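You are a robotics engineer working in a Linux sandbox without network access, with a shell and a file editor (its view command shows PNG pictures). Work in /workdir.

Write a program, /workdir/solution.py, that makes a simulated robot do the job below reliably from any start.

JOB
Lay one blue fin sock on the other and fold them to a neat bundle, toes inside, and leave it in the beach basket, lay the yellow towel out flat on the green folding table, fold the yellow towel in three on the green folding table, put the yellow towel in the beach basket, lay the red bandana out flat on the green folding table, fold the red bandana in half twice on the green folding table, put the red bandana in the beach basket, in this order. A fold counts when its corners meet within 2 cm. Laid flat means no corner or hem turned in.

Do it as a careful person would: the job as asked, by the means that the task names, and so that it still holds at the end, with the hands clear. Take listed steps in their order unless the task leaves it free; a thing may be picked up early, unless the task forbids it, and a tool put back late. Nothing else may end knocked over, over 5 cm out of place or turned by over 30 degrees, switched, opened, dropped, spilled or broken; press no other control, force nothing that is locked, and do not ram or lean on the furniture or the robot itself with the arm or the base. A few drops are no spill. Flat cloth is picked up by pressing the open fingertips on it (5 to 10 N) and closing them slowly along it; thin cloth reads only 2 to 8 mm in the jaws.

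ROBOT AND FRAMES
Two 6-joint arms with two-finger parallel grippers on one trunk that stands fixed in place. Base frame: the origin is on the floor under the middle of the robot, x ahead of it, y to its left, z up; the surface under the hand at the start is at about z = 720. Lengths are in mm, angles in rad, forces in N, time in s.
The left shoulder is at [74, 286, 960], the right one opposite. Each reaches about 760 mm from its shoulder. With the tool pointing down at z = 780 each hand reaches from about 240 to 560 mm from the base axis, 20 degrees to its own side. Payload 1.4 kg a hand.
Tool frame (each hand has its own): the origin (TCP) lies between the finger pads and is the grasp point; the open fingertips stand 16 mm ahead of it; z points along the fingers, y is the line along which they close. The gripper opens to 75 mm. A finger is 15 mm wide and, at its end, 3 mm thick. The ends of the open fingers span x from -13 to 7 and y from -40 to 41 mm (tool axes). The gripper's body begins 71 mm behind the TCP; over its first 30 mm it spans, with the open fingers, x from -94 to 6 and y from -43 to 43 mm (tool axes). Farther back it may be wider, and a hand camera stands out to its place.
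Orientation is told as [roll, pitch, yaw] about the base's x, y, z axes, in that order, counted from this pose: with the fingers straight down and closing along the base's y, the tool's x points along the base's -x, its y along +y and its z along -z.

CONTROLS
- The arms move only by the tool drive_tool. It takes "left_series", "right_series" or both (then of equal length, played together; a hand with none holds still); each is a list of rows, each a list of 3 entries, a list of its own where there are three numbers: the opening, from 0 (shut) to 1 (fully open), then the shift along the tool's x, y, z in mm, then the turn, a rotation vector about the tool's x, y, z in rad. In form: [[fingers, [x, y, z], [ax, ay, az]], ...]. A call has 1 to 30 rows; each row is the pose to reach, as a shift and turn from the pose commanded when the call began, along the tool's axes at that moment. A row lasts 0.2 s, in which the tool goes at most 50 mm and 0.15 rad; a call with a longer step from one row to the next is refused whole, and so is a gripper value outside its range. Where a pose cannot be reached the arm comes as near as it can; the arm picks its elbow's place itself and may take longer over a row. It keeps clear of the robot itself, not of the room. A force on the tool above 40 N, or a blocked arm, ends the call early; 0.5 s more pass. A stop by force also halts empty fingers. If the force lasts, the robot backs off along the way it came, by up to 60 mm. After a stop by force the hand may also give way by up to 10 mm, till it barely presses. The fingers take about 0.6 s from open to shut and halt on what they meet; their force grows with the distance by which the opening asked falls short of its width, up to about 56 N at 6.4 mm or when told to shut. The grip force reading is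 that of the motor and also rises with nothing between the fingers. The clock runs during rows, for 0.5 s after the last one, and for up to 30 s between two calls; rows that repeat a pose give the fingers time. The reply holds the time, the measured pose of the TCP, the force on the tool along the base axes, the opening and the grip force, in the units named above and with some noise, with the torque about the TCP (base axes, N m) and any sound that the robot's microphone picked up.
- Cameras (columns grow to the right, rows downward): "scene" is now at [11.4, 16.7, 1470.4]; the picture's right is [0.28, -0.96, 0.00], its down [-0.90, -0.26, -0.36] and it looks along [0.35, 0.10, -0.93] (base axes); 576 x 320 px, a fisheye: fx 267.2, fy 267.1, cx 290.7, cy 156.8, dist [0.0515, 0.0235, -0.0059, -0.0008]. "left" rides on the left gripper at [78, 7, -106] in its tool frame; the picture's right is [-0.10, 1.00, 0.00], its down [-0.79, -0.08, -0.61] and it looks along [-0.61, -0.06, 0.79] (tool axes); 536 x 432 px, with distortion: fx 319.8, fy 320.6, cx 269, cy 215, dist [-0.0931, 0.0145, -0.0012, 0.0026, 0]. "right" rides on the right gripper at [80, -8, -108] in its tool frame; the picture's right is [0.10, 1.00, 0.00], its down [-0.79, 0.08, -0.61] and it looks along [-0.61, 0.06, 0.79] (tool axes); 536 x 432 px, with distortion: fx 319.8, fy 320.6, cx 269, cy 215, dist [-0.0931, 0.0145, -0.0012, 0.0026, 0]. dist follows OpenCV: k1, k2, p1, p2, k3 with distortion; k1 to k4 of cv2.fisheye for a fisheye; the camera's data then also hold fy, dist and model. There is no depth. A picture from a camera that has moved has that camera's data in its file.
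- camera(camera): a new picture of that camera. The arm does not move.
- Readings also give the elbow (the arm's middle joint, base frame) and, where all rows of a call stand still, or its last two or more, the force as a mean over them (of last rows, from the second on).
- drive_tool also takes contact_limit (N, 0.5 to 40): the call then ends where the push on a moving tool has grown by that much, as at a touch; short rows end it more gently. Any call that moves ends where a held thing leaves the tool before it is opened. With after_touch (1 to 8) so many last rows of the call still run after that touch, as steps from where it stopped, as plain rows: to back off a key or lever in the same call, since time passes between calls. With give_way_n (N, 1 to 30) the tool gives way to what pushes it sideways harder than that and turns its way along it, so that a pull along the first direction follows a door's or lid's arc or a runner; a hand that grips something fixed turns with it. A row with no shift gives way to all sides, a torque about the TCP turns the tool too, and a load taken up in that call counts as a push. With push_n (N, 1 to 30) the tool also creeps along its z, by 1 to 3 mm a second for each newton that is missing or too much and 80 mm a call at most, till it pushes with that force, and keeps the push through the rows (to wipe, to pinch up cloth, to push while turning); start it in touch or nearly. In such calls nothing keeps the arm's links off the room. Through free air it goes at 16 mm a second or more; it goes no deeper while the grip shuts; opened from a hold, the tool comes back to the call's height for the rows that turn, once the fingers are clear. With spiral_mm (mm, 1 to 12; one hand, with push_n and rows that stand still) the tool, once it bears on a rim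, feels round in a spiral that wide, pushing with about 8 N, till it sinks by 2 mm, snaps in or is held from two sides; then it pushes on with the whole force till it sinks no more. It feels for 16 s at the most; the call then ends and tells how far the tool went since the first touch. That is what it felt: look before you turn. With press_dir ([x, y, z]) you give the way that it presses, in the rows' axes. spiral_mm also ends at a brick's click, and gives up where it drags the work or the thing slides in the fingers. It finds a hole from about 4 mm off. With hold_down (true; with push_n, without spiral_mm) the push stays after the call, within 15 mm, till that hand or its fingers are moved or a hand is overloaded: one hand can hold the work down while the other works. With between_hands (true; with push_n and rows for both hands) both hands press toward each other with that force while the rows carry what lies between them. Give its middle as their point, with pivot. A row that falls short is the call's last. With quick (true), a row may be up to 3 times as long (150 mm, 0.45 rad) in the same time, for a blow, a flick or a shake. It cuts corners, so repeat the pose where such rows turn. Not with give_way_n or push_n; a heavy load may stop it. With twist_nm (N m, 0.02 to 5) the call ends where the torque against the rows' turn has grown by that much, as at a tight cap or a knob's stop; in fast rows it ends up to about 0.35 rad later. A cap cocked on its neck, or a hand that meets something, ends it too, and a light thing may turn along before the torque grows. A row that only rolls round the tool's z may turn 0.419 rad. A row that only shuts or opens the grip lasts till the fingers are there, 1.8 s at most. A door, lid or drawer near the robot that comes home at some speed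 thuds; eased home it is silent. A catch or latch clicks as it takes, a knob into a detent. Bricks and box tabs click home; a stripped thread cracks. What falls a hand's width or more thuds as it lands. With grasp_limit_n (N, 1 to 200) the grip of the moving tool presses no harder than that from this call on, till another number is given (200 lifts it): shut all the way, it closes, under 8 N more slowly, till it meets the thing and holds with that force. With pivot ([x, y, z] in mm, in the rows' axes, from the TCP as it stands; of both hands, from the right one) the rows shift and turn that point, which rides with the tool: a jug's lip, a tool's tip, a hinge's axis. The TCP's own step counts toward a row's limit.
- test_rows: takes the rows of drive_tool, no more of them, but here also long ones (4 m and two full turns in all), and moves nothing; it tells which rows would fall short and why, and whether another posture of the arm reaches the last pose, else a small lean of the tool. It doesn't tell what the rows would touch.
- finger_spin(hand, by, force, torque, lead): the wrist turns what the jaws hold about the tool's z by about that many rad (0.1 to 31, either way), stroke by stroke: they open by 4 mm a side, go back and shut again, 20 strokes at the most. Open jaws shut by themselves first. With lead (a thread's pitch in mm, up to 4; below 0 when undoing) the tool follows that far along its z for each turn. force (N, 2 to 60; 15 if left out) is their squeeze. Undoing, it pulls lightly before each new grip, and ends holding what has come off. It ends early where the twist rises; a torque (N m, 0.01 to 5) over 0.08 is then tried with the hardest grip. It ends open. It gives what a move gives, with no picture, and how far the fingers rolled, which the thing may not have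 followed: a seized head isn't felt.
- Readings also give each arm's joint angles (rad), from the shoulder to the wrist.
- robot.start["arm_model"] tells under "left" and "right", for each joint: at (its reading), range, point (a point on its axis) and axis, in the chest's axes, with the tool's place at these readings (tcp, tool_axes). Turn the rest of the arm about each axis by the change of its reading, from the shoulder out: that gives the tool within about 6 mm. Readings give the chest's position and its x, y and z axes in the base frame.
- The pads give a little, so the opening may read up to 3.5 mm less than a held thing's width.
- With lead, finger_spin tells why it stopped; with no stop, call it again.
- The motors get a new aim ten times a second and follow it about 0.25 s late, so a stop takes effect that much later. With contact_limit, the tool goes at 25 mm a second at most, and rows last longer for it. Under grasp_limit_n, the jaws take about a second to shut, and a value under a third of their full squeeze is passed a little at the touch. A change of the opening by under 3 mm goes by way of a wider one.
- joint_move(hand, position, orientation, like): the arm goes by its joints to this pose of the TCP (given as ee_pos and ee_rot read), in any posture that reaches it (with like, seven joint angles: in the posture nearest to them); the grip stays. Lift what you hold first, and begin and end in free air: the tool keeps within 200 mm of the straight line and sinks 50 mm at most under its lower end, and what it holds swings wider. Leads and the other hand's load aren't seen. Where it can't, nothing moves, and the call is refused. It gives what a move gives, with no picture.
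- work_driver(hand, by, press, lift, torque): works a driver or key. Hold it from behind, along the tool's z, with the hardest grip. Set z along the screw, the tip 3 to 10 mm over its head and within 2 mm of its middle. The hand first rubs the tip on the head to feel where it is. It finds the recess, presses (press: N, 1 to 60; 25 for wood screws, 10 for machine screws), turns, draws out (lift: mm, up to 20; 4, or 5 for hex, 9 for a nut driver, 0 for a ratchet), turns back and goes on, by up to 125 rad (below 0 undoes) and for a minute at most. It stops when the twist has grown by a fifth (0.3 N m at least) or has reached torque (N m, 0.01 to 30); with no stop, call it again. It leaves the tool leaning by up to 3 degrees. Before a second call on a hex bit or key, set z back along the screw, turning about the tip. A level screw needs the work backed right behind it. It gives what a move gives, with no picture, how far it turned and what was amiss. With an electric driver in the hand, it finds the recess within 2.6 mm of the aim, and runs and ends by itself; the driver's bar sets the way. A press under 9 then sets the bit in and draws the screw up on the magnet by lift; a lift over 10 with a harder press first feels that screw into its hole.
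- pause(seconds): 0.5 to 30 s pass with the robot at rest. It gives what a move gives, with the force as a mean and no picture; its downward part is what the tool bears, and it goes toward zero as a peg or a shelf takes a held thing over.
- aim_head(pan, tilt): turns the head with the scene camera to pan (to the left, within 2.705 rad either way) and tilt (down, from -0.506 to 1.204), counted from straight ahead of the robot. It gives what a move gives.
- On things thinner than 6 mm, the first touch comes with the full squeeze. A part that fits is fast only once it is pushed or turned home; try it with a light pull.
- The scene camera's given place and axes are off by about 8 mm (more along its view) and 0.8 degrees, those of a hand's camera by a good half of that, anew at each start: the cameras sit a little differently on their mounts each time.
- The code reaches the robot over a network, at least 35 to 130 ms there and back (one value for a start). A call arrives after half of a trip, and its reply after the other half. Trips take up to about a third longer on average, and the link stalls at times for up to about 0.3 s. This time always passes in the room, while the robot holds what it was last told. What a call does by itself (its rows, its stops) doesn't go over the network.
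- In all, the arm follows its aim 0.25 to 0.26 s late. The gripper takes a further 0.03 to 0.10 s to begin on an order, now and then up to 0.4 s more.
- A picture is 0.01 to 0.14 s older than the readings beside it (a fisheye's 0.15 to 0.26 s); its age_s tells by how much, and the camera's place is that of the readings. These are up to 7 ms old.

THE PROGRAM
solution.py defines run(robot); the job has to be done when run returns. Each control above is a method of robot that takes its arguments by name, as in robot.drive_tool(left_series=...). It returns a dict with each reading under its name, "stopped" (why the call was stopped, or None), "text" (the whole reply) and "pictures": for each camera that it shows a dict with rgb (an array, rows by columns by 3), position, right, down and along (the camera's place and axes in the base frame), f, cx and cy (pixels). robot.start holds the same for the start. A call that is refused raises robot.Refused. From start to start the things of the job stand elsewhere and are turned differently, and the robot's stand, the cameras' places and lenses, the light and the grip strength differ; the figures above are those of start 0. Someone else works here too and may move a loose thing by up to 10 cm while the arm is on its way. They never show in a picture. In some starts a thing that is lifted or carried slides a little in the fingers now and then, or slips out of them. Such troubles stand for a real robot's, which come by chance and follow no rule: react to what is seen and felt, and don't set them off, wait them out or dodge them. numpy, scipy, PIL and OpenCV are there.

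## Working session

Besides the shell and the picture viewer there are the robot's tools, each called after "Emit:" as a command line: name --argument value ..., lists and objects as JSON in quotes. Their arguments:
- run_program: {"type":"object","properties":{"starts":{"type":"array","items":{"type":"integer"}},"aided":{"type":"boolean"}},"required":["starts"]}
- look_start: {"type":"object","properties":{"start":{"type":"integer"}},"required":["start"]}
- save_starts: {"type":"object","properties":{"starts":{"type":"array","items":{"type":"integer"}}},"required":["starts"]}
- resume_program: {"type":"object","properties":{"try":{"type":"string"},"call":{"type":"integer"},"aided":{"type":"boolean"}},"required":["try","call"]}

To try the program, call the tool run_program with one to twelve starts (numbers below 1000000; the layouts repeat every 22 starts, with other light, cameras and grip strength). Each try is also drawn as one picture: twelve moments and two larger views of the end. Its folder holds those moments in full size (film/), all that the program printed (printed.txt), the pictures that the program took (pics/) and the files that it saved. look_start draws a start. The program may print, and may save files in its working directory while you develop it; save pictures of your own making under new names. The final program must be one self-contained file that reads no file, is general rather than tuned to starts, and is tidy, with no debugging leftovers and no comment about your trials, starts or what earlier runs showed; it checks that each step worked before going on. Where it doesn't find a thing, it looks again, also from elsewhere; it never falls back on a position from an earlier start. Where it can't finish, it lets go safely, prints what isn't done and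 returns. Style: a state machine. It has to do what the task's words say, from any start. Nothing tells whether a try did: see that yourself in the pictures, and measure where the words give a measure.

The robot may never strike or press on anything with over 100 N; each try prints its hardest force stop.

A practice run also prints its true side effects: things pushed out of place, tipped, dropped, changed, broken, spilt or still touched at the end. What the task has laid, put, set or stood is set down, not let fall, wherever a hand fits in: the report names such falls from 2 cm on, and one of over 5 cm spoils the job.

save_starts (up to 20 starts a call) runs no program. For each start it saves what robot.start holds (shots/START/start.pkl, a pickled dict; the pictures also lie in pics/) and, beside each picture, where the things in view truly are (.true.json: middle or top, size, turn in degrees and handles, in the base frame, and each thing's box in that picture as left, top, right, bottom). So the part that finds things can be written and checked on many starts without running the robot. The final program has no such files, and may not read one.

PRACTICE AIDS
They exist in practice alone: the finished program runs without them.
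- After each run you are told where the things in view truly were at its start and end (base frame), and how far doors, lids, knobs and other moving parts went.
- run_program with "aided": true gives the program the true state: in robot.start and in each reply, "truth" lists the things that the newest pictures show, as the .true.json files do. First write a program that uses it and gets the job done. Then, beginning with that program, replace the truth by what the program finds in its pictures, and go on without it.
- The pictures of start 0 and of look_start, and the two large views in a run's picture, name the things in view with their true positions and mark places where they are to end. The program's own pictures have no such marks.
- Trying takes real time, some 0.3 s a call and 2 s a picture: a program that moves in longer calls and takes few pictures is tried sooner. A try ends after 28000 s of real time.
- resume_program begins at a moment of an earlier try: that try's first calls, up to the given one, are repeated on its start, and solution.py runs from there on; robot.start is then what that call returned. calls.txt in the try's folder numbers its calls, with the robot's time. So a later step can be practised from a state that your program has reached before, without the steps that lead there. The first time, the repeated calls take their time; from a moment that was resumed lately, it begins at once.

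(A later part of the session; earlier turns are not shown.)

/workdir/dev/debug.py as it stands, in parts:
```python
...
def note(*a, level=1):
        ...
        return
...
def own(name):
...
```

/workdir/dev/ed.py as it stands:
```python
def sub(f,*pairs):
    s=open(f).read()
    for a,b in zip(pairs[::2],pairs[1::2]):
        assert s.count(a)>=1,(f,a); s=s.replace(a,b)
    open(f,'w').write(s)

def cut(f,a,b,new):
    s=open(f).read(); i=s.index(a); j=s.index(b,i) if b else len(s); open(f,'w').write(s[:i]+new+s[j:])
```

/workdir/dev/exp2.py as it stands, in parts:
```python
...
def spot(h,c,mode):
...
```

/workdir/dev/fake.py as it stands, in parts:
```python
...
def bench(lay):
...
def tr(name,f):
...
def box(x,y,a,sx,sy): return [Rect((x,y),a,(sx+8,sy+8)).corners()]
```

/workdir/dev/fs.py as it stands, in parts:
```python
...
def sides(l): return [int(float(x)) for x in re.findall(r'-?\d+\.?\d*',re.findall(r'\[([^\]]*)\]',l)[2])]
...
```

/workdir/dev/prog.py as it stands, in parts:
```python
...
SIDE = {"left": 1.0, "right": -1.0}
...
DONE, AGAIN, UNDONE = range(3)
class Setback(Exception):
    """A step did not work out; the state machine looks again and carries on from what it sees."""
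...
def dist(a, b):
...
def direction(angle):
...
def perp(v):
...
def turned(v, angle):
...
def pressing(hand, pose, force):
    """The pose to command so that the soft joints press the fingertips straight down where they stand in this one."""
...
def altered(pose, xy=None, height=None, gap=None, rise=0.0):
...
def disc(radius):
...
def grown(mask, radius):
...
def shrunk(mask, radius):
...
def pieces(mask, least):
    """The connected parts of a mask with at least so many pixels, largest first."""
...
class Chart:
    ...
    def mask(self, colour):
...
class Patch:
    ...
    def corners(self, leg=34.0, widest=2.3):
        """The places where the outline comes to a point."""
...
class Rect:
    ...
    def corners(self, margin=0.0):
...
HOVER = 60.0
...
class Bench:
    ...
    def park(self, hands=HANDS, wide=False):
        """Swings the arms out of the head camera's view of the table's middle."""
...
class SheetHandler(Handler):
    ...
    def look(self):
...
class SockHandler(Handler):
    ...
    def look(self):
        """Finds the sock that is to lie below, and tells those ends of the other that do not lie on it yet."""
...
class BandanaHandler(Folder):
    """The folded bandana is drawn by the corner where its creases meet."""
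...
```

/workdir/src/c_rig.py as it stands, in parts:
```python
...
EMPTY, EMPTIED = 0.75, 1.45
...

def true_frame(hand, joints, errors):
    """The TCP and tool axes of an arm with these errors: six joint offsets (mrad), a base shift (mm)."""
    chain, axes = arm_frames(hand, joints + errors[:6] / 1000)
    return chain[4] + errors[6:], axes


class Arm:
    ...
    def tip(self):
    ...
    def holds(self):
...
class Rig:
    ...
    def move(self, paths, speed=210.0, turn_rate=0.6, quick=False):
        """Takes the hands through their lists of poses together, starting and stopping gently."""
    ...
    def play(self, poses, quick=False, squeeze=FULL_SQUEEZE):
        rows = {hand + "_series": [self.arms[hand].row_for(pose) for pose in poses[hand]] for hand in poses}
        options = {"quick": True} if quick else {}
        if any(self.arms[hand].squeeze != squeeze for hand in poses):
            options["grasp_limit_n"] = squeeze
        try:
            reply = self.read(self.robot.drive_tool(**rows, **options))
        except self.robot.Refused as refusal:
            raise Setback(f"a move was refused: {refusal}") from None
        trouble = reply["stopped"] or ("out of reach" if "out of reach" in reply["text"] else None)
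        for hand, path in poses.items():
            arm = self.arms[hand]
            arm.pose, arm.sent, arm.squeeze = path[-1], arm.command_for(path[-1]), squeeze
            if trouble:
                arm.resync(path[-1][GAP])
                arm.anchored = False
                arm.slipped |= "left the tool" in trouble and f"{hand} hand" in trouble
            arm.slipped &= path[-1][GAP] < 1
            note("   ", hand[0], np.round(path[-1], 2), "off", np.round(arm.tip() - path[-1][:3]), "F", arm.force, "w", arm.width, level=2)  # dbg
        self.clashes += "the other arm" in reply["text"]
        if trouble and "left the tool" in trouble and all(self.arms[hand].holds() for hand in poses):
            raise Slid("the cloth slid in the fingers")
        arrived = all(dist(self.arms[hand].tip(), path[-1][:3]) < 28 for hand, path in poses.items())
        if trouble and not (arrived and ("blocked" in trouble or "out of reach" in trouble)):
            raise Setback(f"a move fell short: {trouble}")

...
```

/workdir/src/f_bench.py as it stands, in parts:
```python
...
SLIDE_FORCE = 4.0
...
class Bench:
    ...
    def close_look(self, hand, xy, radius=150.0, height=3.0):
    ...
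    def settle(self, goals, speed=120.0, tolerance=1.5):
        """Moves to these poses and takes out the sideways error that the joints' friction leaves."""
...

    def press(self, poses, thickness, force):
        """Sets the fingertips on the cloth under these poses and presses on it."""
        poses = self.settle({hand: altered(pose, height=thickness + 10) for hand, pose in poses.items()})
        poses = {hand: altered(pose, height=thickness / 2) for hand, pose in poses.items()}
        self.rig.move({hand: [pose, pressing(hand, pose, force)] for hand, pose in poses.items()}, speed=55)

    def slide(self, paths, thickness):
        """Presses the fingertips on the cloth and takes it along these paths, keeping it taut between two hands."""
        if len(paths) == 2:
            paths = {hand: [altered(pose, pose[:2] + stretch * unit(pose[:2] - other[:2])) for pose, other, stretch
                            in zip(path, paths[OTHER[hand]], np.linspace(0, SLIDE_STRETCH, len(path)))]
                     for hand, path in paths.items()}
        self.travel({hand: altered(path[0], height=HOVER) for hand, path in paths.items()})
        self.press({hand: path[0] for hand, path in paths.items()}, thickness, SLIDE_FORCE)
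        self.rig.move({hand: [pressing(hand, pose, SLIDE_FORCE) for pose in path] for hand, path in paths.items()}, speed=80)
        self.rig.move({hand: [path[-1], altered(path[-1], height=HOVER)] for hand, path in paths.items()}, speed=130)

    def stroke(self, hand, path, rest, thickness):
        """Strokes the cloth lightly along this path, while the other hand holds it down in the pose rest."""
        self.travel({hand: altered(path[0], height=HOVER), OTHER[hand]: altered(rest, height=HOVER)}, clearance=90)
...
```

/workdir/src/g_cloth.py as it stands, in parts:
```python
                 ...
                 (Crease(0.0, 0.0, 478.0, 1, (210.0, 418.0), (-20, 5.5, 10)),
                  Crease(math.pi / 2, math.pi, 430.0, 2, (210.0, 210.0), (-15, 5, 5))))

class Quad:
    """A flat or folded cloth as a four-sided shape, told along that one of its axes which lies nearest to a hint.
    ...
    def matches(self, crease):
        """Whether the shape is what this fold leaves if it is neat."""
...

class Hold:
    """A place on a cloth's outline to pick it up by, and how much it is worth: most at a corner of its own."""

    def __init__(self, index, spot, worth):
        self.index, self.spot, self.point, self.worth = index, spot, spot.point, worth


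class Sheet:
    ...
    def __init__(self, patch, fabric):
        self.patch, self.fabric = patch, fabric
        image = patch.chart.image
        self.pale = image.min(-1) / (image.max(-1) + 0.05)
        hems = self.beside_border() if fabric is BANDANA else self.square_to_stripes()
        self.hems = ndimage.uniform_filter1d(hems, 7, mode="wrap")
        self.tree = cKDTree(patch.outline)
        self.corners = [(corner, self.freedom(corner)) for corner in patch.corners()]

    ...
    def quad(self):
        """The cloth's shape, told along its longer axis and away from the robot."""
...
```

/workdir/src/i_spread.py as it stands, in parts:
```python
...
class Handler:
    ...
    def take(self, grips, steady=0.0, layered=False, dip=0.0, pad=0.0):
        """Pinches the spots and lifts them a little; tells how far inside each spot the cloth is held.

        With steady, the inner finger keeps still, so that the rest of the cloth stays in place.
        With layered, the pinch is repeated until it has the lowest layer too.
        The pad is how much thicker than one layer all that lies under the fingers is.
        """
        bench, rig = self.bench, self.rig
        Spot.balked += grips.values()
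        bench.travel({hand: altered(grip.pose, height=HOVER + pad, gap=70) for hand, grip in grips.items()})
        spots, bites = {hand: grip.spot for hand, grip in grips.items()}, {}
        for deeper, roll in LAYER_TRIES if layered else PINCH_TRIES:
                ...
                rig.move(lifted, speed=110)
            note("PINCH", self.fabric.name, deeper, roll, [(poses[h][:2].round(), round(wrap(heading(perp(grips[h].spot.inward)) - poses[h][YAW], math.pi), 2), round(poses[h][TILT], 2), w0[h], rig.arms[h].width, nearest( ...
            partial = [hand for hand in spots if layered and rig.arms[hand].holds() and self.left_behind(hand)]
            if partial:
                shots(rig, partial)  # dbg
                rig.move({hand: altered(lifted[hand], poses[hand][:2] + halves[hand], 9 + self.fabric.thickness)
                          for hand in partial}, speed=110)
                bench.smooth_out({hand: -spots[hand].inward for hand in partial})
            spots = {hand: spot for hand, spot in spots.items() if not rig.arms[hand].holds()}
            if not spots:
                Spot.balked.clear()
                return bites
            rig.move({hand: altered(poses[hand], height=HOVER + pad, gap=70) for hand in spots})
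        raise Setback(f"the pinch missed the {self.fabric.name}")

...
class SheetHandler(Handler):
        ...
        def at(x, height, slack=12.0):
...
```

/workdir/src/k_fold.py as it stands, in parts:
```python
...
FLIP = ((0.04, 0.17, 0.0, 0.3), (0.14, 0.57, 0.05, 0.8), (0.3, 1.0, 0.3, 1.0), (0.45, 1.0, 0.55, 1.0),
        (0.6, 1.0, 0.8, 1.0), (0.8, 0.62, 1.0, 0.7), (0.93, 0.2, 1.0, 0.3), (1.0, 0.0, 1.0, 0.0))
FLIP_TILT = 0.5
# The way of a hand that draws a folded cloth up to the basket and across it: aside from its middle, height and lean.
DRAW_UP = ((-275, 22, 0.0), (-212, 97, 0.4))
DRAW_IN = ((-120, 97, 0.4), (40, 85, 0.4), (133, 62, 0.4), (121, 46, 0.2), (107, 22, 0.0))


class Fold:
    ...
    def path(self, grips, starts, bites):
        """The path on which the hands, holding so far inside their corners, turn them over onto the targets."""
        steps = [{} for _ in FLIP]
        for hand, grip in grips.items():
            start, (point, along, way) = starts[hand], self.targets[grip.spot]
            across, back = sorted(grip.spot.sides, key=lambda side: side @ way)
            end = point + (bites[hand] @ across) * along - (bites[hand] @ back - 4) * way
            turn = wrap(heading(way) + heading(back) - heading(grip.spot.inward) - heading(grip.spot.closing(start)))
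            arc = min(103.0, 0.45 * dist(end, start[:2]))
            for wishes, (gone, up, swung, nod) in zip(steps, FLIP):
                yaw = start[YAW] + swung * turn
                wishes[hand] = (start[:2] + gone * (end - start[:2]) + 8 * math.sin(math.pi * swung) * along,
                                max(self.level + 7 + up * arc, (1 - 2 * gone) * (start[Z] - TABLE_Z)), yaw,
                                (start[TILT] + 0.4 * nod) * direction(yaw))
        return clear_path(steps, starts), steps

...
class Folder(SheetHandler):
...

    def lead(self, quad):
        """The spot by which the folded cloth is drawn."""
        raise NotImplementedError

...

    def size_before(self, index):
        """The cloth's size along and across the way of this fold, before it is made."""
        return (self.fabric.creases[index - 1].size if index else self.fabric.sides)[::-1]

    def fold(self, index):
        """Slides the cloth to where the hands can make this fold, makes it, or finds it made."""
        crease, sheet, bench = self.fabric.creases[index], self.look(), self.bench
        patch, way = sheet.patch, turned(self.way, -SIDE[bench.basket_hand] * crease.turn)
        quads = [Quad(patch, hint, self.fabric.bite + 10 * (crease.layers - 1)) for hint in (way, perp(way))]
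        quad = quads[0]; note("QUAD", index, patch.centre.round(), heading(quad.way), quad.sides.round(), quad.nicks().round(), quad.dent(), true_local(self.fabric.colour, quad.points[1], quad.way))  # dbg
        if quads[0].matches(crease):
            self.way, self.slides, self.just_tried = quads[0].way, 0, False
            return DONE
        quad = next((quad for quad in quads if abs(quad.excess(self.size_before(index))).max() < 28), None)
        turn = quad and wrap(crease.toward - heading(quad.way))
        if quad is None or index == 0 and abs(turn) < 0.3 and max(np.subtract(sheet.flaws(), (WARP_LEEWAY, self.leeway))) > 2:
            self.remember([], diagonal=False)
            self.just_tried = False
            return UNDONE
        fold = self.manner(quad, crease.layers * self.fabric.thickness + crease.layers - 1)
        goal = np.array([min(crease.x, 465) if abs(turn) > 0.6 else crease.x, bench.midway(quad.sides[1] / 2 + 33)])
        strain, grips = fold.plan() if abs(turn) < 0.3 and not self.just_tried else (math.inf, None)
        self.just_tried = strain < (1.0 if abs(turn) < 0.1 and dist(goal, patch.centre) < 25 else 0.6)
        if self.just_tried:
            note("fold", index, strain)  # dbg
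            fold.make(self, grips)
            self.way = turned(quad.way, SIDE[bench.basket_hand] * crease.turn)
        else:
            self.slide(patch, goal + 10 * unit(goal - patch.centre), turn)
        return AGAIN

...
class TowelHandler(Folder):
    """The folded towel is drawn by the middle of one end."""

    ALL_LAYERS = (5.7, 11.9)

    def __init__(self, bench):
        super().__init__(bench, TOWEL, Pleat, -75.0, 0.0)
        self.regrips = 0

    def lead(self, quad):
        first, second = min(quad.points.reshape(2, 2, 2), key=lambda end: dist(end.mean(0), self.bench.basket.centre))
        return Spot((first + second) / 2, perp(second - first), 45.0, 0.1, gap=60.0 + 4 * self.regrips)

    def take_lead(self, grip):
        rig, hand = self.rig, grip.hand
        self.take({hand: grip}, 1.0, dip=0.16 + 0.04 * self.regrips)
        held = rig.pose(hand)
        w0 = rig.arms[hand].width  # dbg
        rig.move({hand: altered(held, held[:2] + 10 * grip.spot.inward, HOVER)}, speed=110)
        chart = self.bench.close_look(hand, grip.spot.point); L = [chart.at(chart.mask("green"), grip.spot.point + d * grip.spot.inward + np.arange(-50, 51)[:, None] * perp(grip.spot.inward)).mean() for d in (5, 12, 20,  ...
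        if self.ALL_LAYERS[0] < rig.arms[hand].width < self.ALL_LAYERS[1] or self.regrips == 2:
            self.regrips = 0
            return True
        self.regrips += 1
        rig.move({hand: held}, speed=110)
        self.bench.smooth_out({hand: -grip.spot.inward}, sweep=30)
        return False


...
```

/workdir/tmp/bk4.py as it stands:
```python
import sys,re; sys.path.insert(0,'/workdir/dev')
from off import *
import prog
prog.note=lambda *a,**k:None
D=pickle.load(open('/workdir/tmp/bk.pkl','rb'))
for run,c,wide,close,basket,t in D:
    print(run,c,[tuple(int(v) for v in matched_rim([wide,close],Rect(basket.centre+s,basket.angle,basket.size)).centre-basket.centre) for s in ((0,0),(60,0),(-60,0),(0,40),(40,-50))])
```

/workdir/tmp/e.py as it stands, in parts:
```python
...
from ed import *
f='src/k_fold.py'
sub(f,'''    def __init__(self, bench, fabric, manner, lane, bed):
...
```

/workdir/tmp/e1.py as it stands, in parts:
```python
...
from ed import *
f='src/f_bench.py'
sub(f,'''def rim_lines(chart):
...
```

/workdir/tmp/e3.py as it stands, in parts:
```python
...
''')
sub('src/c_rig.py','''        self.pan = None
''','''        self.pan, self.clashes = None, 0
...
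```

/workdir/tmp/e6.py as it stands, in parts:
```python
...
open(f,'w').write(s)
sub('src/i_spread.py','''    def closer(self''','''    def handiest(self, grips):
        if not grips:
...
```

```bash
cd /workdir; cat > tmp/e2.py <<'E'
import sys; sys.path.insert(0,'/workdir/dev')
from ed import *
sub('src/c_rig.py','''def true_frame(''','''class Bumped(Setback):
    """A move was stopped because the fingers met something."""


def true_frame(''',
'''            raise Setback(f"a move fell short: {trouble}")''','''            raise (Bumped if "force on the tool" in trouble else Setback)(f"a move fell short: {trouble}")''')
f='src/f_bench.py'
cut(f,'    def press(self','    def slide(self','''    def press(self, poses, thickness, force):
        """Presses the fingertips on the cloth under these poses; tells by how much each had to sink till the force was felt."""
        arms, sinks = self.rig.arms, dict.fromkeys(poses, 0.0)
        poses = self.settle({hand: altered(pose, height=thickness + 10) for hand, pose in poses.items()})
        poses = {hand: altered(pose, height=thickness / 2) for hand, pose in poses.items()}
        aims = {hand: pressing(hand, pose, force) for hand, pose in poses.items()}
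        try:
            self.rig.move({hand: [poses[hand], aims[hand]] for hand in poses}, speed=55)
        except Bumped:
            self.rig.move(aims, speed=25)
        for _ in range(3):
            lacks = {hand: min(force + 1 - arms[hand].force[Z], 5.0) for hand in poses if arms[hand].force[Z] < force - 1.5}
            if lacks:
                note("  lacks", lacks, level=2)  # dbg
                sinks.update({hand: sinks[hand] + lack for hand, lack in lacks.items()})
                self.rig.move({hand: altered(aims[hand], rise=-sinks[hand]) for hand in lacks}, speed=25)
        return sinks

''')
sub(f,'''        self.press({hand: path[0] for hand, path in paths.items()}, thickness, SLIDE_FORCE)
        self.rig.move({hand: [pressing(hand, pose, SLIDE_FORCE) for pose in path] for hand, path in paths.items()}, speed=80)
''','''        sinks = self.press({hand: path[0] for hand, path in paths.items()}, thickness, SLIDE_FORCE)
        self.rig.move({hand: [altered(pressing(hand, pose, SLIDE_FORCE), rise=-sink)
                              for pose, sink in zip(path, np.linspace(sinks[hand], sinks[hand] / 2, len(path)))]
                       for hand, path in paths.items()}, speed=80)
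''')
sub('src/i_spread.py','''if not rig.arms[hand].holds()}
            if not spots''','''if not rig.arms[hand].holds() or steady and rig.arms[hand].width < EMPTIED}
            if not spots''',
'''With steady, the inner finger keeps still, so that the rest of the cloth stays in place.''','''With steady, the inner finger keeps still, so that the rest of the cloth stays in place, and no thin hold will do.''')
f='src/k_fold.py'
sub(f,'''FLIP_TILT = 0.5
''','''FLIP_TILT = 0.5
# A fold in half goes higher, so that the upper layer is not dragged over the lower one.
HIGH_FLIP = ((0.04, 0.12, 0.0, 0.3), (0.14, 0.38, 0.05, 0.8), (0.3, 0.73, 0.3, 1.0), (0.48, 1.0, 0.6, 1.0),
             (0.68, 0.97, 0.88, 0.88), (0.875, 0.5, 1.0, 0.47), (0.96, 0.19, 1.0, 0.17), (1.0, 0.0, 1.0, 0.0))
''','''        steps = [{} for _ in FLIP]
        for hand, grip in grips.items():
            start, (point''','''        steps = [{} for _ in HIGH_FLIP]
        for hand, grip in grips.items():
            start, (point''','''            arc = min(103.0, 0.45 * dist(end, start[:2]))
            for wishes, (gone, up, swung, nod) in zip(steps, FLIP):''','''            for wishes, (gone, up, swung, nod) in zip(steps, HIGH_FLIP):''','7 + up * arc','7 + 143 * up',
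'''    ALL_LAYERS = (5.7, 11.9)
''','''    # What the jaws read at most unless they have bunched the layers up.
    BUNCHED = 11.9
''')
cut(f,'''        w0 = rig.arms[hand].width  # dbg
        rig.move({hand: altered(held, held[:2] + 10''','            self.regrips = 0\n            return True','''        rig.move({hand: altered(held, held[:2] + 10 * grip.spot.inward, HOVER)}, speed=110)
        chart = self.bench.close_look(hand, grip.spot.point)
        bared = chart.at(chart.mask("green"), grip.spot.point + 5 * grip.spot.inward + np.outer(range(-50, 51), perp(grip.spot.inward)))
        note("LAYERS", rig.arms[hand].width, bared.mean(), [p.round() for p in own("yellow") - rig.arms[hand].tip() if dist(p, 0) < 200])  # dbg
        if bared.mean() > 0.5 and (rig.arms[hand].width < self.BUNCHED or self.regrips >= 2) or self.regrips == 3:
''')
sub(f,'dip=0.16 + 0.04 * self.regrips','dip=(0.16, 0.2, 0.24, 0.12)[self.regrips]')
sub(f,'''        if quads[0].matches(crease):
            self.way, self.slides, self.just_tried = quads[0].way, 0, False
            return DONE
''','''        if quads[0].matches(crease):
            corner = self.untidy_corner(quads[0]) if crease is self.fabric.creases[-1] else None
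            if corner is None:
                self.way, self.slides, self.just_tried = quads[0].way, 0, False
                return DONE
            if self.tidy(corner, 2 * level):
                return AGAIN
''','''        quads = [Quad(patch, hint''','''        level = crease.layers * self.fabric.thickness + crease.layers - 1
        quads = [Quad(patch, hint''','self.manner(quad, crease.layers * self.fabric.thickness + crease.layers - 1)','self.manner(quad, level)',
'''            self.way = turned(quad.way, SIDE[bench.basket_hand] * crease.turn)
''','''            self.way, self.stroked = turned(quad.way, SIDE[bench.basket_hand] * crease.turn), set()
''',
'''    def size_before(self''','''    def untidy_corner(self, quad):
        """The corner of the folded cloth at which its layers are seen not to meet, if there is one."""
        return None

    def tidy(self, corner, level):
        """Strokes along one of a corner's sides toward it; tells whether there was a side left to try."""
        for index, side in enumerate(sorted(corner.sides, key=lambda side: abs(side[0]))):
            if index not in self.stroked:
                self.stroked.add(index)
                ends = [corner.point + 30 * corner.inward - run * side for run in (25, 10, 0)]
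                rests = [corner.point + depth * corner.inward + (185 - 0.7 * depth) * side for depth in (50, 110, 170, 230)]
                if self.stroke(ends, -side, rests, level):
                    return True
        return False

    def size_before(self''',
'''    def lead(self, quad):
        return quad.corners[0 if''','''    def untidy_corner(self, quad):
        border = border_line(quad.patch)
        corner = min(quad.corners, key=lambda corner: dist(border, corner.point).sum())
        depth, along = np.sort((border - corner.point) @ corner.sides.T).T
        near = depth[along < 70]
        note("BORDER", len(near), np.percentile(near, [5, 50, 95]) if len(near) else 0, (depth > 50).sum())  # dbg
        return None if len(near) > 40 and np.ptp(np.percentile(near, [5, 95])) < 19.5 and (depth > 50).sum() < 30 else corner

    def lead(self, quad):
        return quad.corners[0 if''')
sub('src/g_cloth.py','''class Hold:''','''def paleness(image):
    return image.min(-1) / (image.max(-1) + 0.05)


def border_line(patch):
    """The places where the bandana's thin white border shows, its flowers left out."""
    pale, inner = paleness(patch.chart.image), shrunk(patch.mask, 2)
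    flowers = grown(shrunk(ndimage.binary_fill_holes((pale > np.median(pale[inner]) + 0.3) & inner), 2), 8)
    lines = (cv2.morphologyEx(pale, cv2.MORPH_TOPHAT, disc(3)) > 0.13) & inner & ~flowers
    return patch.chart.grid[functools.reduce(np.logical_or, pieces(lines, 4), np.zeros_like(lines))]


class Hold:''','''        self.patch, self.fabric = patch, fabric
        image = patch.chart.image
        self.pale = image.min(-1) / (image.max(-1) + 0.05)
''','''        self.patch, self.fabric, self.pale = patch, fabric, paleness(patch.chart.image)
''')
E
python3 tmp/e2.py; python3 dev/build.py; cat dev/build.py dev/debug.py; cat tmp/t2.py; python3 tmp/bk4.py | grep -v '\[(0, 0)'
```

```text
"""build.py [exp file] -> solution.py with debugging (and dev/prog.py);  build.py final -> clean solution.py"""
import sys, glob, re
src = '\n\n'.join(open(f).read().rstrip('\n') + '\n' for f in sorted(glob.glob('/workdir/src/*.py')))
open('/workdir/dev/prog.py', 'w').write(src)
if len(sys.argv) > 1:
    if sys.argv[1] == 'final':
        out = ''.join(l for l in src.splitlines(True) if not l.rstrip().endswith('# dbg'))
    else:
        out = "import os\nos.environ['OMP_NUM_THREADS']=os.environ['OPENBLAS_NUM_THREADS']='1'\nimport sys; sys.path.insert(0,'/workdir/dev')\n" + src + '\n\n' + open('/workdir/dev/common.py').read() + open(sys.argv[1]).read()
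    compile(out, 'solution.py', 'exec'); open('/workdir/solution.py', 'w').write(out)
"""development aids: log file, annotated pictures, robot proxy"""
import os, time, pickle, numpy as np, cv2
np.set_printoptions(suppress=True, precision=2, linewidth=220)
S = dict(n=0, t=0.0, truth={}, k=0, live=False, t0=time.time(), log=[], quiet=False)
def note(*a, level=1):
    line = '[%d %.0fs] ' % (S['n'], S['t']) + ' '.join(('%.2f' % x) if isinstance(x, (float, np.floating)) else str(x).replace('\n', '') for x in a)
    if not S['live']:
        if level < 2 and not S['quiet']: print(line)
        return
    open('full.txt', 'a').write(line + '\n')
    if level < 2: open('log.txt', 'a').write(line + '\n')
COL = [(255, 0, 255), (255, 255, 0), (0, 140, 255), (255, 255, 255), (0, 0, 0), (0, 255, 0)]
def draw(chart, lines=(), points=(), size=None, text=''):
    im = (chart.image * 130).clip(0, 255).astype('u1')[..., ::-1].copy()
    im[~chart.seen] = im[~chart.seen] // 2 + np.array([50, 0, 50], 'u1')
    k = chart.step if size is None else size / max(im.shape[:2])
    im = cv2.resize(im, None, fx=k, fy=k, interpolation=cv2.INTER_LINEAR)
    P = lambda p: np.round((chart.cells(np.asarray(p, float)[..., :2]) + 0.5) * k - 0.5).astype(np.int32)
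    for i, l in enumerate(lines):
        if l is not None and len(l): cv2.polylines(im, [P(l)], True, COL[i % 6], 1)
    for i, p in enumerate(points):
        if p is not None and len(p):
            for q in np.atleast_2d(p): cv2.circle(im, tuple(int(v) for v in P(q)), 3, COL[i % 6], -1)
    im = np.ascontiguousarray(im.transpose(1, 0, 2)[::-1, ::-1])
    cv2.putText(im, text, (3, 16), 0, 0.55, (255, 255, 255), 1, cv2.LINE_AA)
    return im
def own(name):
    t = truth(name)
    return np.array(t[0]['own_corners']) if t else np.zeros((0, 3))
def nearest(name, p):
    c = own(name)
    if not len(c): return None
    d = np.linalg.norm(c - p, axis=1); return '#%d:%.0f' % (d.argmin(), d.min())
def lowest(name, rig):
    c = own(name)
    return round(max(a.tip()[2] for a in rig.arms.values()) - c[:, 2].min()) if len(c) else None
def show(name, chart, lines=(), points=(), colour=None):
    points = list(points) + [None] * (2 - len(points)) + [own(colour)]
    if not S['live']:
        S['last'] = draw(chart, lines, points, text=name); return
    os.makedirs('dbg', exist_ok=True); S['k'] += 1
    cv2.imwrite('dbg/%03d_%04d_%s.jpg' % (S['k'], S['n'], name.replace(' ', '_')), draw(chart, lines, points, text='%d %s' % (S['n'], name)))
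def truth(name):
    return S['truth'].get(name)
class Proxy:
    def __init__(self, robot, n=0):
        self.r = robot; self.start = robot.start; self.Refused = robot.Refused; S['live'] = True; S['n'] = n; self.last = robot.start
        self.eat(robot.start)
    def eat(self, r):
        if 'time' in r: S['t'] = r['time']; self.last = r
        T = {}
        for t in r.get('truth', []) or []:
            if 'own_corners' in t: T.setdefault(t['name'].split()[0], []).append(t)
        S['truth'].update(T)
    def __getattr__(self, name):
        def f(**kw):
            if time.time() - S['t0'] > V.get('real', 1e9) or os.path.exists('/workdir/dev/STOP'): raise TimeoutError('out of real time')
            r = getattr(self.r, name)(**kw); S['n'] += 1; self.eat(r)
            if r.get('stopped'): note('STOPPED', r['stopped'])
            if name == 'camera':
                os.makedirs('meta', exist_ok=True)
                c = kw['camera']
                pickle.dump(dict(camera=c, picture=r['pictures'][c], truth=r.get('truth'),
                                 reply={k: v for k, v in self.last.items() if k not in ('pictures', 'text', 'truth')}), open('meta/%04d.pkl' % S['n'], 'wb'))
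            else:
                extra = [l for l in r['text'].split('\n') if not l.startswith(('left_', 'right_', 'chest', 'head', 'time', 'stop', 'left joints allow', 'right joints allow'))]
                if extra: note('TEXT', extra)
            return r
        return f
V={}
PICS=[]
def shots(rig,hs=('left','right')):
    if V.get('shots'):
        for h in hs: PICS.append(rig.snapshot(h).rgb[20:330,60:480])
def true_state(colour, points=None):
    t = truth(colour)
    if not t: return ''
    C = np.array(t[0]['own_corners']); s = 'T open %.2f top %d sides %s z %s' % (t[0]['lies_open'], t[0]['top_z'] - 720, np.linalg.norm((C - np.roll(C, 1, 0))[:, :2], axis=1).round(), (C[:, 2] - 720).round())
    if points is not None and t[0]['lies_open'] > 0.9: s += ' in %s' % np.linalg.norm(np.array(points)[:, None] - C[:, :2], axis=-1).min(1).round()
    return s
def true_local(colour, origin, way):
    t = truth(colour)
    if not t: return ''
    C = np.vstack([k['own_corners'] for k in t]); A = np.array([way, [-way[1], way[0]]])
    return 'T %s top %d' % (np.column_stack([(C[:, :2] - origin) @ A.T, C[:, 2] - 720]).round().astype(int).tolist(), max(k['top_z'] for k in t) - 720)
import sys; sys.path.insert(0,'/workdir/dev')
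from fake import *
import off
n,v,b0,T=next(off.load('/workdir/runs/056_start4')); c=off.chart(v,b0); SO=[p.outline-[500,-40] for p in c.patches('blue',8000,b0.on_table(c))]
debug.S["quiet"]=True; Sheet.beside_border=lambda s:np.ones(len(s.patch.outline)); Handler.left_behind=lambda *a:False; SO=[o-2*-perp(unit(np.roll(o,-2,0)-np.roll(o,2,0))) for o in SO]
MK={Fold:Fold.make,Pleat:Pleat.make}
LUMP={0:((309,-422),(609,-442)),1:((640,426),(301,445)),3:((653,96),(385,47)),4:((604,299),(327,296)),5:((561,94),(269,125)),13:((639,35),(341,63)),9:((656,1),(313,-8)),20:((570,242),(291,246)),7:((726,331),(428,295)),16:((321,-359),(624,-412))}
for lay in map(int,sys.argv[1:]):
    b=bench(lay); W=b.rig.things; S=job_states(b); print('layout',lay,b.middle); k=-1 if lay in(0,16) else 1
    W['blue']=[b.table.centre+k*o for o in SO]; so=S[1].act.__self__
    tr('stack',S[1].act)
    l=so.lower; cuff=l.ends()[1]; sh=min((r*unit(cuff.point-l.centre) for r in range(0,240,30)),key=so.awkwardness); print('   shift',sh); so.lower=l=l.moved(l.centre+sh); W['blue']=[l.outline]
    tr('stack',S[1].act); tr('toes',S[2].act); tr('cuffs',S[3].act); W['blue']=box(*l.point(.5),0,130,90); tr('toes',S[2].act); tr('cuffs',S[3].act)
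    tr('stow',S[4].act)
    W['blue']=box(*b.by_basket(*NOOK),0,130,90); tr('check',S[5].act)
    W['red']=box(*LUMP[lay][0],0,140,250); W['yellow']=box(*LUMP[lay][1],0,200,230)
    for i in range(4):
        if tr('room',S[6].act)!=AGAIN: break
        e=S[10].act.__self__.shunned[0]; print('   ->',e); W['red']=box(*e,0,160,160)
    del W['red']
    for o,col in((7,'yellow'),(10,'red')):
        sp=S[o].act.__self__; F=sp.fabric; W.pop('yellow',0); W[col]=box(390 if o==7 else 450,b.middle,0,*F.sides)
        def slide(patch,goal,turn,f=sp.slide):
            sp.known=[(patch.centre,1)]; w=sp.way; f(patch,goal,turn); t=wrap(heading(sp.way)-heading(w)); e=sp.known[0][0]; e=e-10*unit(e-patch.centre); W[col]=[e+turned(W[col][0]-patch.centre,t)]; print('     slide',goal.round(),round(turn,2),e.round(),round(t,2))
        def flip(fold,h,grips,f=MK[sp.manner]):
            f(fold,h,grips); way=fold.way if o==7 else list(fold.targets.values())[0][2]; P=W[col][0]; size=F.creases[i].size; c=P.mean(0); c=c+way*(((P-c)@way).max()-4-size[0]/2); W[col]=box(*c,heading(way),*size); print('     flip')
        def draw(*a,f=sp.draw_in,**k):
            f(*a,**k); print('     draw'); W[col]=box(*b.basket.centre,0,*F.creases[-1].size[::-1]) if sp.set_down else W[col]
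        sp.slide,sp.manner.make,sp.draw_in=slide,flip,draw
        tr('lay',S[o].act); q=sp.look().quad()
        q.sides[0]-=25; tr('draw',lambda:sp.touch_up(q))
        for i in range(len(F.creases)+1):
            for j in range(5):
                if tr(S[o+1+i].name,S[o+1+i].act)!=AGAIN: break
        W[col]=box(*b.by_basket(70,-150),0.7*SIDE[b.basket_hand],*F.creases[-1].size); sp.set_down=False; W[col]=box(*b.basket.centre,0,150,150); tr('again',S[o+1+len(F.creases)].act)
/082_start23 1109 [(-30, 9), (-30, 9), (-30, 9), (-30, 9), (-30, 9)]
/082_start23 1117 [(-36, 3), (-36, 3), (-36, 3), (-36, 3), (-36, 3)]
```

```bash
cd /workdir; cat dev/common.py; (time python3 tmp/t2.py 4 0 2>&1 | cut -c1-150) 2>&1 | tail -120
```

```text
import debug, traceback, pickle
START=int(os.getcwd().split('start')[-1].split('_')[0]) if 'start' in os.getcwd() else -1
def corners(name): return np.array(debug.truth(name)[0]['own_corners'])
def snap(b,name,pan=0.0):
    c=b.overview(pan); show(name,c,[],[np.array(t['own_corners']) for k in('yellow','red','blue') for t in debug.truth(k) or []]); return c
def setup(robot):
    b=Bench(Rig(robot)); f=f'/workdir/dev/cache/{START}.pkl'
    if os.path.exists(f):
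        b.rig.mounts,E,b.table,b.basket=pickle.load(open(f,'rb')); b.table=Rect(*b.table); b.basket=Rect(*b.basket)
        for h,a in b.rig.arms.items(): a.errors=E[h]; a.resync()
        b.park()
    else:
        b.survey(); b.calibrate(); b.survey()
        pickle.dump((b.rig.mounts,{h:a.errors for h,a in b.rig.arms.items()},*[(r.centre,r.angle,r.size) for r in (b.table,b.basket)]),open(f,'wb'))
    return b
def toss(b,xy,to=None,h=None,z=0):
    to=b.basket.centre-[70,0] if to is None else to
    h=h or ('right' if b.basket.centre[1]<0 else 'left'); p=stance(h,xy,z,gap=60); b.travel({h:altered(p,height=60)}); b.rig.move({h:altered(p,height=z-6)},speed=120); b.rig.play({h:[altered(p,height=z-6,gap=0)]})
    q=stance(h,to,250); b.rig.move({h:[altered(p,height=250,gap=0),q,stance(h,to,60)]},speed=240); b.rig.move({h:altered(b.rig.pose(h),gap=60)})
def run(robot):
    robot=debug.Proxy(robot)
    try: experiment(robot)
    except Exception: note(traceback.format_exc()[-600:].replace('\n',' | ').replace('  ','').replace('^','').replace('~',''))
    note('real',debug.time.time()-debug.S['t0'])
def letgo(b):
    rig=b.rig
    hs=[h for h in HANDS if rig.pose(h)[GAP]<1]
    if hs:
        if max(rig.pose(h)[2] for h in hs)>760: rig.move({h:poise(h,[np.clip(rig.pose(h)[0]-0.4*(rig.pose(h)[2]-720),260,520),rig.pose(h)[1]],25,rig.pose(h)[3]) for h in hs})
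        b.release(hs)
def quad(s):
    return np.array([min((c.point for c,f in s.corners),key=lambda c:dist(c,p)) for p in Rect.around(s.patch.outline).corners()])
def choice(P,i,j,share,twist=-0.5,bite=33.):
    o={0:1,1:0,2:3,3:2} if {i,j} in({0,3},{1,2}) else {0:3,3:0,1:2,2:1}
    return [Spot(P[k],unit(P[k-1]-P[k])+unit(P[(k+1)%4]-P[k]),bite,0.55,True) for k in(i,j)],[P[k]+share*(P[o[k]]-P[k]) for k in (i,j)],twist
def report(sp,tag):
    fab=sp.fabric; s=sp.look(); C=corners(fab.colour); R=Rect.around(s.patch.outline)
    note(tag,'open',debug.truth(fab.colour)[0]['lies_open'],'flat',s.flat(),[round(f,2) for c,f in s.corners],dist(C,np.roll(C,1,0)).round(),R.size.round(),s.patch.area/R.size.prod(),*([C] if s.flat() or 'FOLD' in tag else []))
    return s
def photo(b,xy):
    h='left' if xy[1]>0 else 'right'; b.park([OTHER[h]]); b.travel({h:b.viewpoint(h,np.array(xy[:2]),150)}); b.rig.snapshot(h)
def popq():
    import json
    L=open('/workdir/dev/queue.txt').read().split('\n'); open('/workdir/dev/queue.txt','w').write('\n'.join(L[1:])); open('variant.txt','w').write(L[0]); return eval('dict('+L[0]+')')
from debug import PICS
V.update(stretch=0,over=0,H=103,slack=8,bump=0.4,t0=0.5,low=7,sweep=35,bite1=(33,45),bite2=(44,56),steady=1,shots=1)
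def top(sp,tag):
    s=sp.look(); t=debug.truth(sp.fabric.colour)[0]; C=np.array(t['own_corners']); note(tag,C,t['lies_open'],t['top_z'],Rect.around(s.patch.outline).size)
    ch=Chart(sp.rig.look_from_head(),s.patch.centre-[200,270],s.patch.centre+[200,270],1.0); PICS.append(debug.draw(ch,[],[None,None,C])[...,::-1]); return s
def flush():
    o=[cv2.resize(p,(315,232),interpolation=cv2.INTER_AREA) for p in PICS]; PICS.clear()
    while len(o)%5: o.append(o[0]*0)
    if o: cv2.imwrite('row%03d.png'%debug.S['n'],np.vstack([np.hstack(o[i:i+5]) for i in range(0,len(o),5)])[...,::-1])
def squeeze(rig,s):
    for a in rig.arms.values(): a.shut=s
layout 4 4.463440988491698
   stack 1 1s
   shift [ 0. -0.]
   stack 0 0s
   toes 1 0s
   cuffs 1 0s
   toes 0 0s
   cuffs 0 0s
   stow 0 0s
   check 0 0s
   room 1 0s
   -> [610. 444.]
   room 0 0s
   lay 0 0s
   draw True 0s
     slide [475.  -1.] 1.57 [465.   4.] 0.86
   fold the towel in three 1 4s
     slide [461.  -9.] 0.71 [465.  -0.] 0.39
   fold the towel in three 1 4s
     slide [500.  -0.] 0.32 [490.  -0.] 0.32
   fold the towel in three 1 2s
     flip
   fold the towel in three 1 1s
   fold the towel in three 0 0s
     slide [509.   0.] 0.0 [499.   0.] 0.0
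   put the towel in the basket 1 1s
     draw
   put the towel in the basket 1 1s
     draw
   put the towel in the basket 1 0s
     draw
   put the towel in the basket 1 0s
     draw
   put the towel in the basket 1 1s
   again SETBACK the towel is not in view @['stow', 'look', 'find'] 1s
   lay 0 0s
   draw True 0s
     slide [488.  -1.] 0.0 [478.  -0.] 0.0
   fold the bandana in half 1 1s
     flip
   fold the bandana in half 1 1s
   fold the bandana in half 2 0s
     slide [420.   0.] 1.57 [430.   0.] 1.57
   fold the bandana in half again 1 1s
     flip
   fold the bandana in half again 1 6s
   fold the bandana in half again 2 0s
     slide [535.  -0.] 0.81 [525.  -0.] 0.81
   put the bandana in the basket 1 1s
     draw
   put the bandana in the basket 1 1s
   put the bandana in the basket 0 0s
   again SETBACK the bandana is not in view @['stow', 'look', 'find'] 1s
layout 0 -18.0
   stack 1 1s
   shift [-119.55   10.33]
   stack 0 0s
   toes 1 0s
   cuffs 1 0s
   toes 0 0s
   cuffs 0 0s
   stow 0 0s
   check 0 0s
   room 0 0s
   lay 0 0s
   draw True 0s
     slide [475.   2.] 1.57 [465. -28.] 0.86
   fold the towel in three 1 3s
     slide [465.  10.] 0.71 [465.   0.] 0.71
   fold the towel in three 1 2s
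     slide [500.   0.] 0.0 [490.   0.] 0.0
   fold the towel in three 1 2s
     flip
   fold the towel in three 1 1s
   fold the towel in three 0 0s
     slide [490.  -0.] 0.0 [480.  -0.] 0.0
   put the towel in the basket 1 1s
     draw
   put the towel in the basket 1 0s
     draw
   put the towel in the basket 1 0s
     draw
   put the towel in the basket 1 0s
     draw
   put the towel in the basket 1 1s
   again SETBACK the towel is not in view @['stow', 'look', 'find'] 1s
   lay 0 0s
   draw True 0s
     slide [486.   5.] 0.0 [478.   0.] 0.0
   fold the bandana in half 1 1s
     flip
   fold the bandana in half 1 1s
   fold the bandana in half 2 0s
     slide [420.   0.] -1.57 [430.   0.] -1.57
   fold the bandana in half again 1 1s
     flip
   fold the bandana in half again 1 6s
   fold the bandana in half again 2 0s
     slide [525.   0.] -0.79 [515.   0.] -0.79
   put the bandana in the basket 1 1s
     draw
   put the bandana in the basket 1 1s
   put the bandana in the basket 0 0s
   again SETBACK the bandana is not in view @['stow', 'look', 'find'] 1s

real	0m58.133s
user	1m14.013s
sys	0m1.365s
```

```bash
cd /workdir; cat > tmp/e3.py <<'E'
import sys; sys.path.insert(0,'/workdir/dev')
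from ed import *
sub('tmp/t2.py','size=F.creases[i].size;','size=np.subtract(F.creases[i].size,5);')
E
python3 tmp/e3.py; cat > tmp/t9.py <<'E'
import sys; sys.path.insert(0,'/workdir/dev')
from fake import *
for lay in (4,0,3):
  for x in (315,335):
    b=bench(lay); W=b.rig.things; sp=BandanaHandler(b); W['red']=box(x,0,0,205,205)
    q=Quad(sp.look().patch,direction(math.pi)); c=q.corners[1 if lay else 2]; print(q.sides,c.point)
    for i in range(3): tr('tidy',lambda:sp.tidy(c,10)); b.park()
E
python3 tmp/t9.py 2>&1 | grep -v anchor; python3 tmp/t2.py 4 | tail -22
```

```text
[212.34 208.34 212.34 208.38] [209.83 104.17]
[0 0s] stroke left [221.  83.] [-1. -0.] 15.00 [396. -58.]
   tidy True 1s
   tidy False 0s
   tidy False 0s
[212.34 208.34 212.34 208.34] [227.83 104.17]
[0 0s] stroke left [249. 108.] [-0.  1.] 0.00 [306. -82.]
   tidy True 0s
[0 0s] stroke left [224.  83.] [-1. -0.] 0.00 [414. -58.]
   tidy True 0s
   tidy False 0s
[212.34 208.34 212.34 208.38] [ 209.83 -104.17]
[0 0s] stroke right [221. -83.] [-1. -0.] 15.00 [396.  58.]
   tidy True 1s
   tidy False 0s
   tidy False 0s
[212.34 208.34 212.34 208.34] [ 227.83 -104.17]
[0 0s] stroke right [ 249. -108.] [-0. -1.] 0.00 [306.  82.]
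   tidy True 0s
[0 0s] stroke right [224. -83.] [-1. -0.] 0.00 [414.  58.]
   tidy True 0s
   tidy False 0s
[212.34 208.34 212.34 208.38] [209.83 104.17]
[0 0s] stroke left [221.  83.] [-1. -0.] 15.00 [396. -58.]
   tidy True 1s
   tidy False 0s
   tidy False 0s
[212.34 208.34 212.34 208.34] [227.83 104.17]
[0 0s] stroke left [249. 108.] [-0.  1.] 0.00 [306. -82.]
   tidy True 0s
[0 0s] stroke left [224.  83.] [-1. -0.] 0.00 [414. -58.]
   tidy True 0s
   tidy False 0s
   put the towel in the basket 1 1s
   again SETBACK the towel is not in view @['stow', 'look', 'find'] 1s
   lay 0 0s
   draw True 0s
     slide [488.  -1.] 0.0 [478.  -0.] 0.0
   fold the bandana in half 1 1s
     flip
   fold the bandana in half 1 1s
   fold the bandana in half 0 0s
     slide [420.  -0.] 1.57 [430.   0.] 1.57
   fold the bandana in half again 1 1s
     flip
   fold the bandana in half again 1 6s
   fold the bandana in half again 1 0s
   fold the bandana in half again 1 1s
   fold the bandana in half again 2 0s
     slide [535.  -0.] 0.81 [525.  -0.] 0.81
   put the bandana in the basket 1 1s
     draw
   put the bandana in the basket 1 1s
   put the bandana in the basket 0 0s
   again SETBACK the bandana is not in view @['stow', 'look', 'find'] 1s
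```

```bash
cd /workdir; cat > tmp/e4.py <<'E'
import sys; sys.path.insert(0,'/workdir/dev')
from ed import *
sub('src/g_cloth.py','math.pi, 430.0, 2','math.pi, 436.0, 2')
E
python3 tmp/e4.py; echo "{'all':dict(real=4000,do='STB',shots=0)}" > dev/plan.txt; python3 dev/build.py dev/exp22.py; ls dev/STOP 2>/dev/null; df -h /workdir | tail -1
```

```text
/dev/vda        252G   13G   69G  16% /
```

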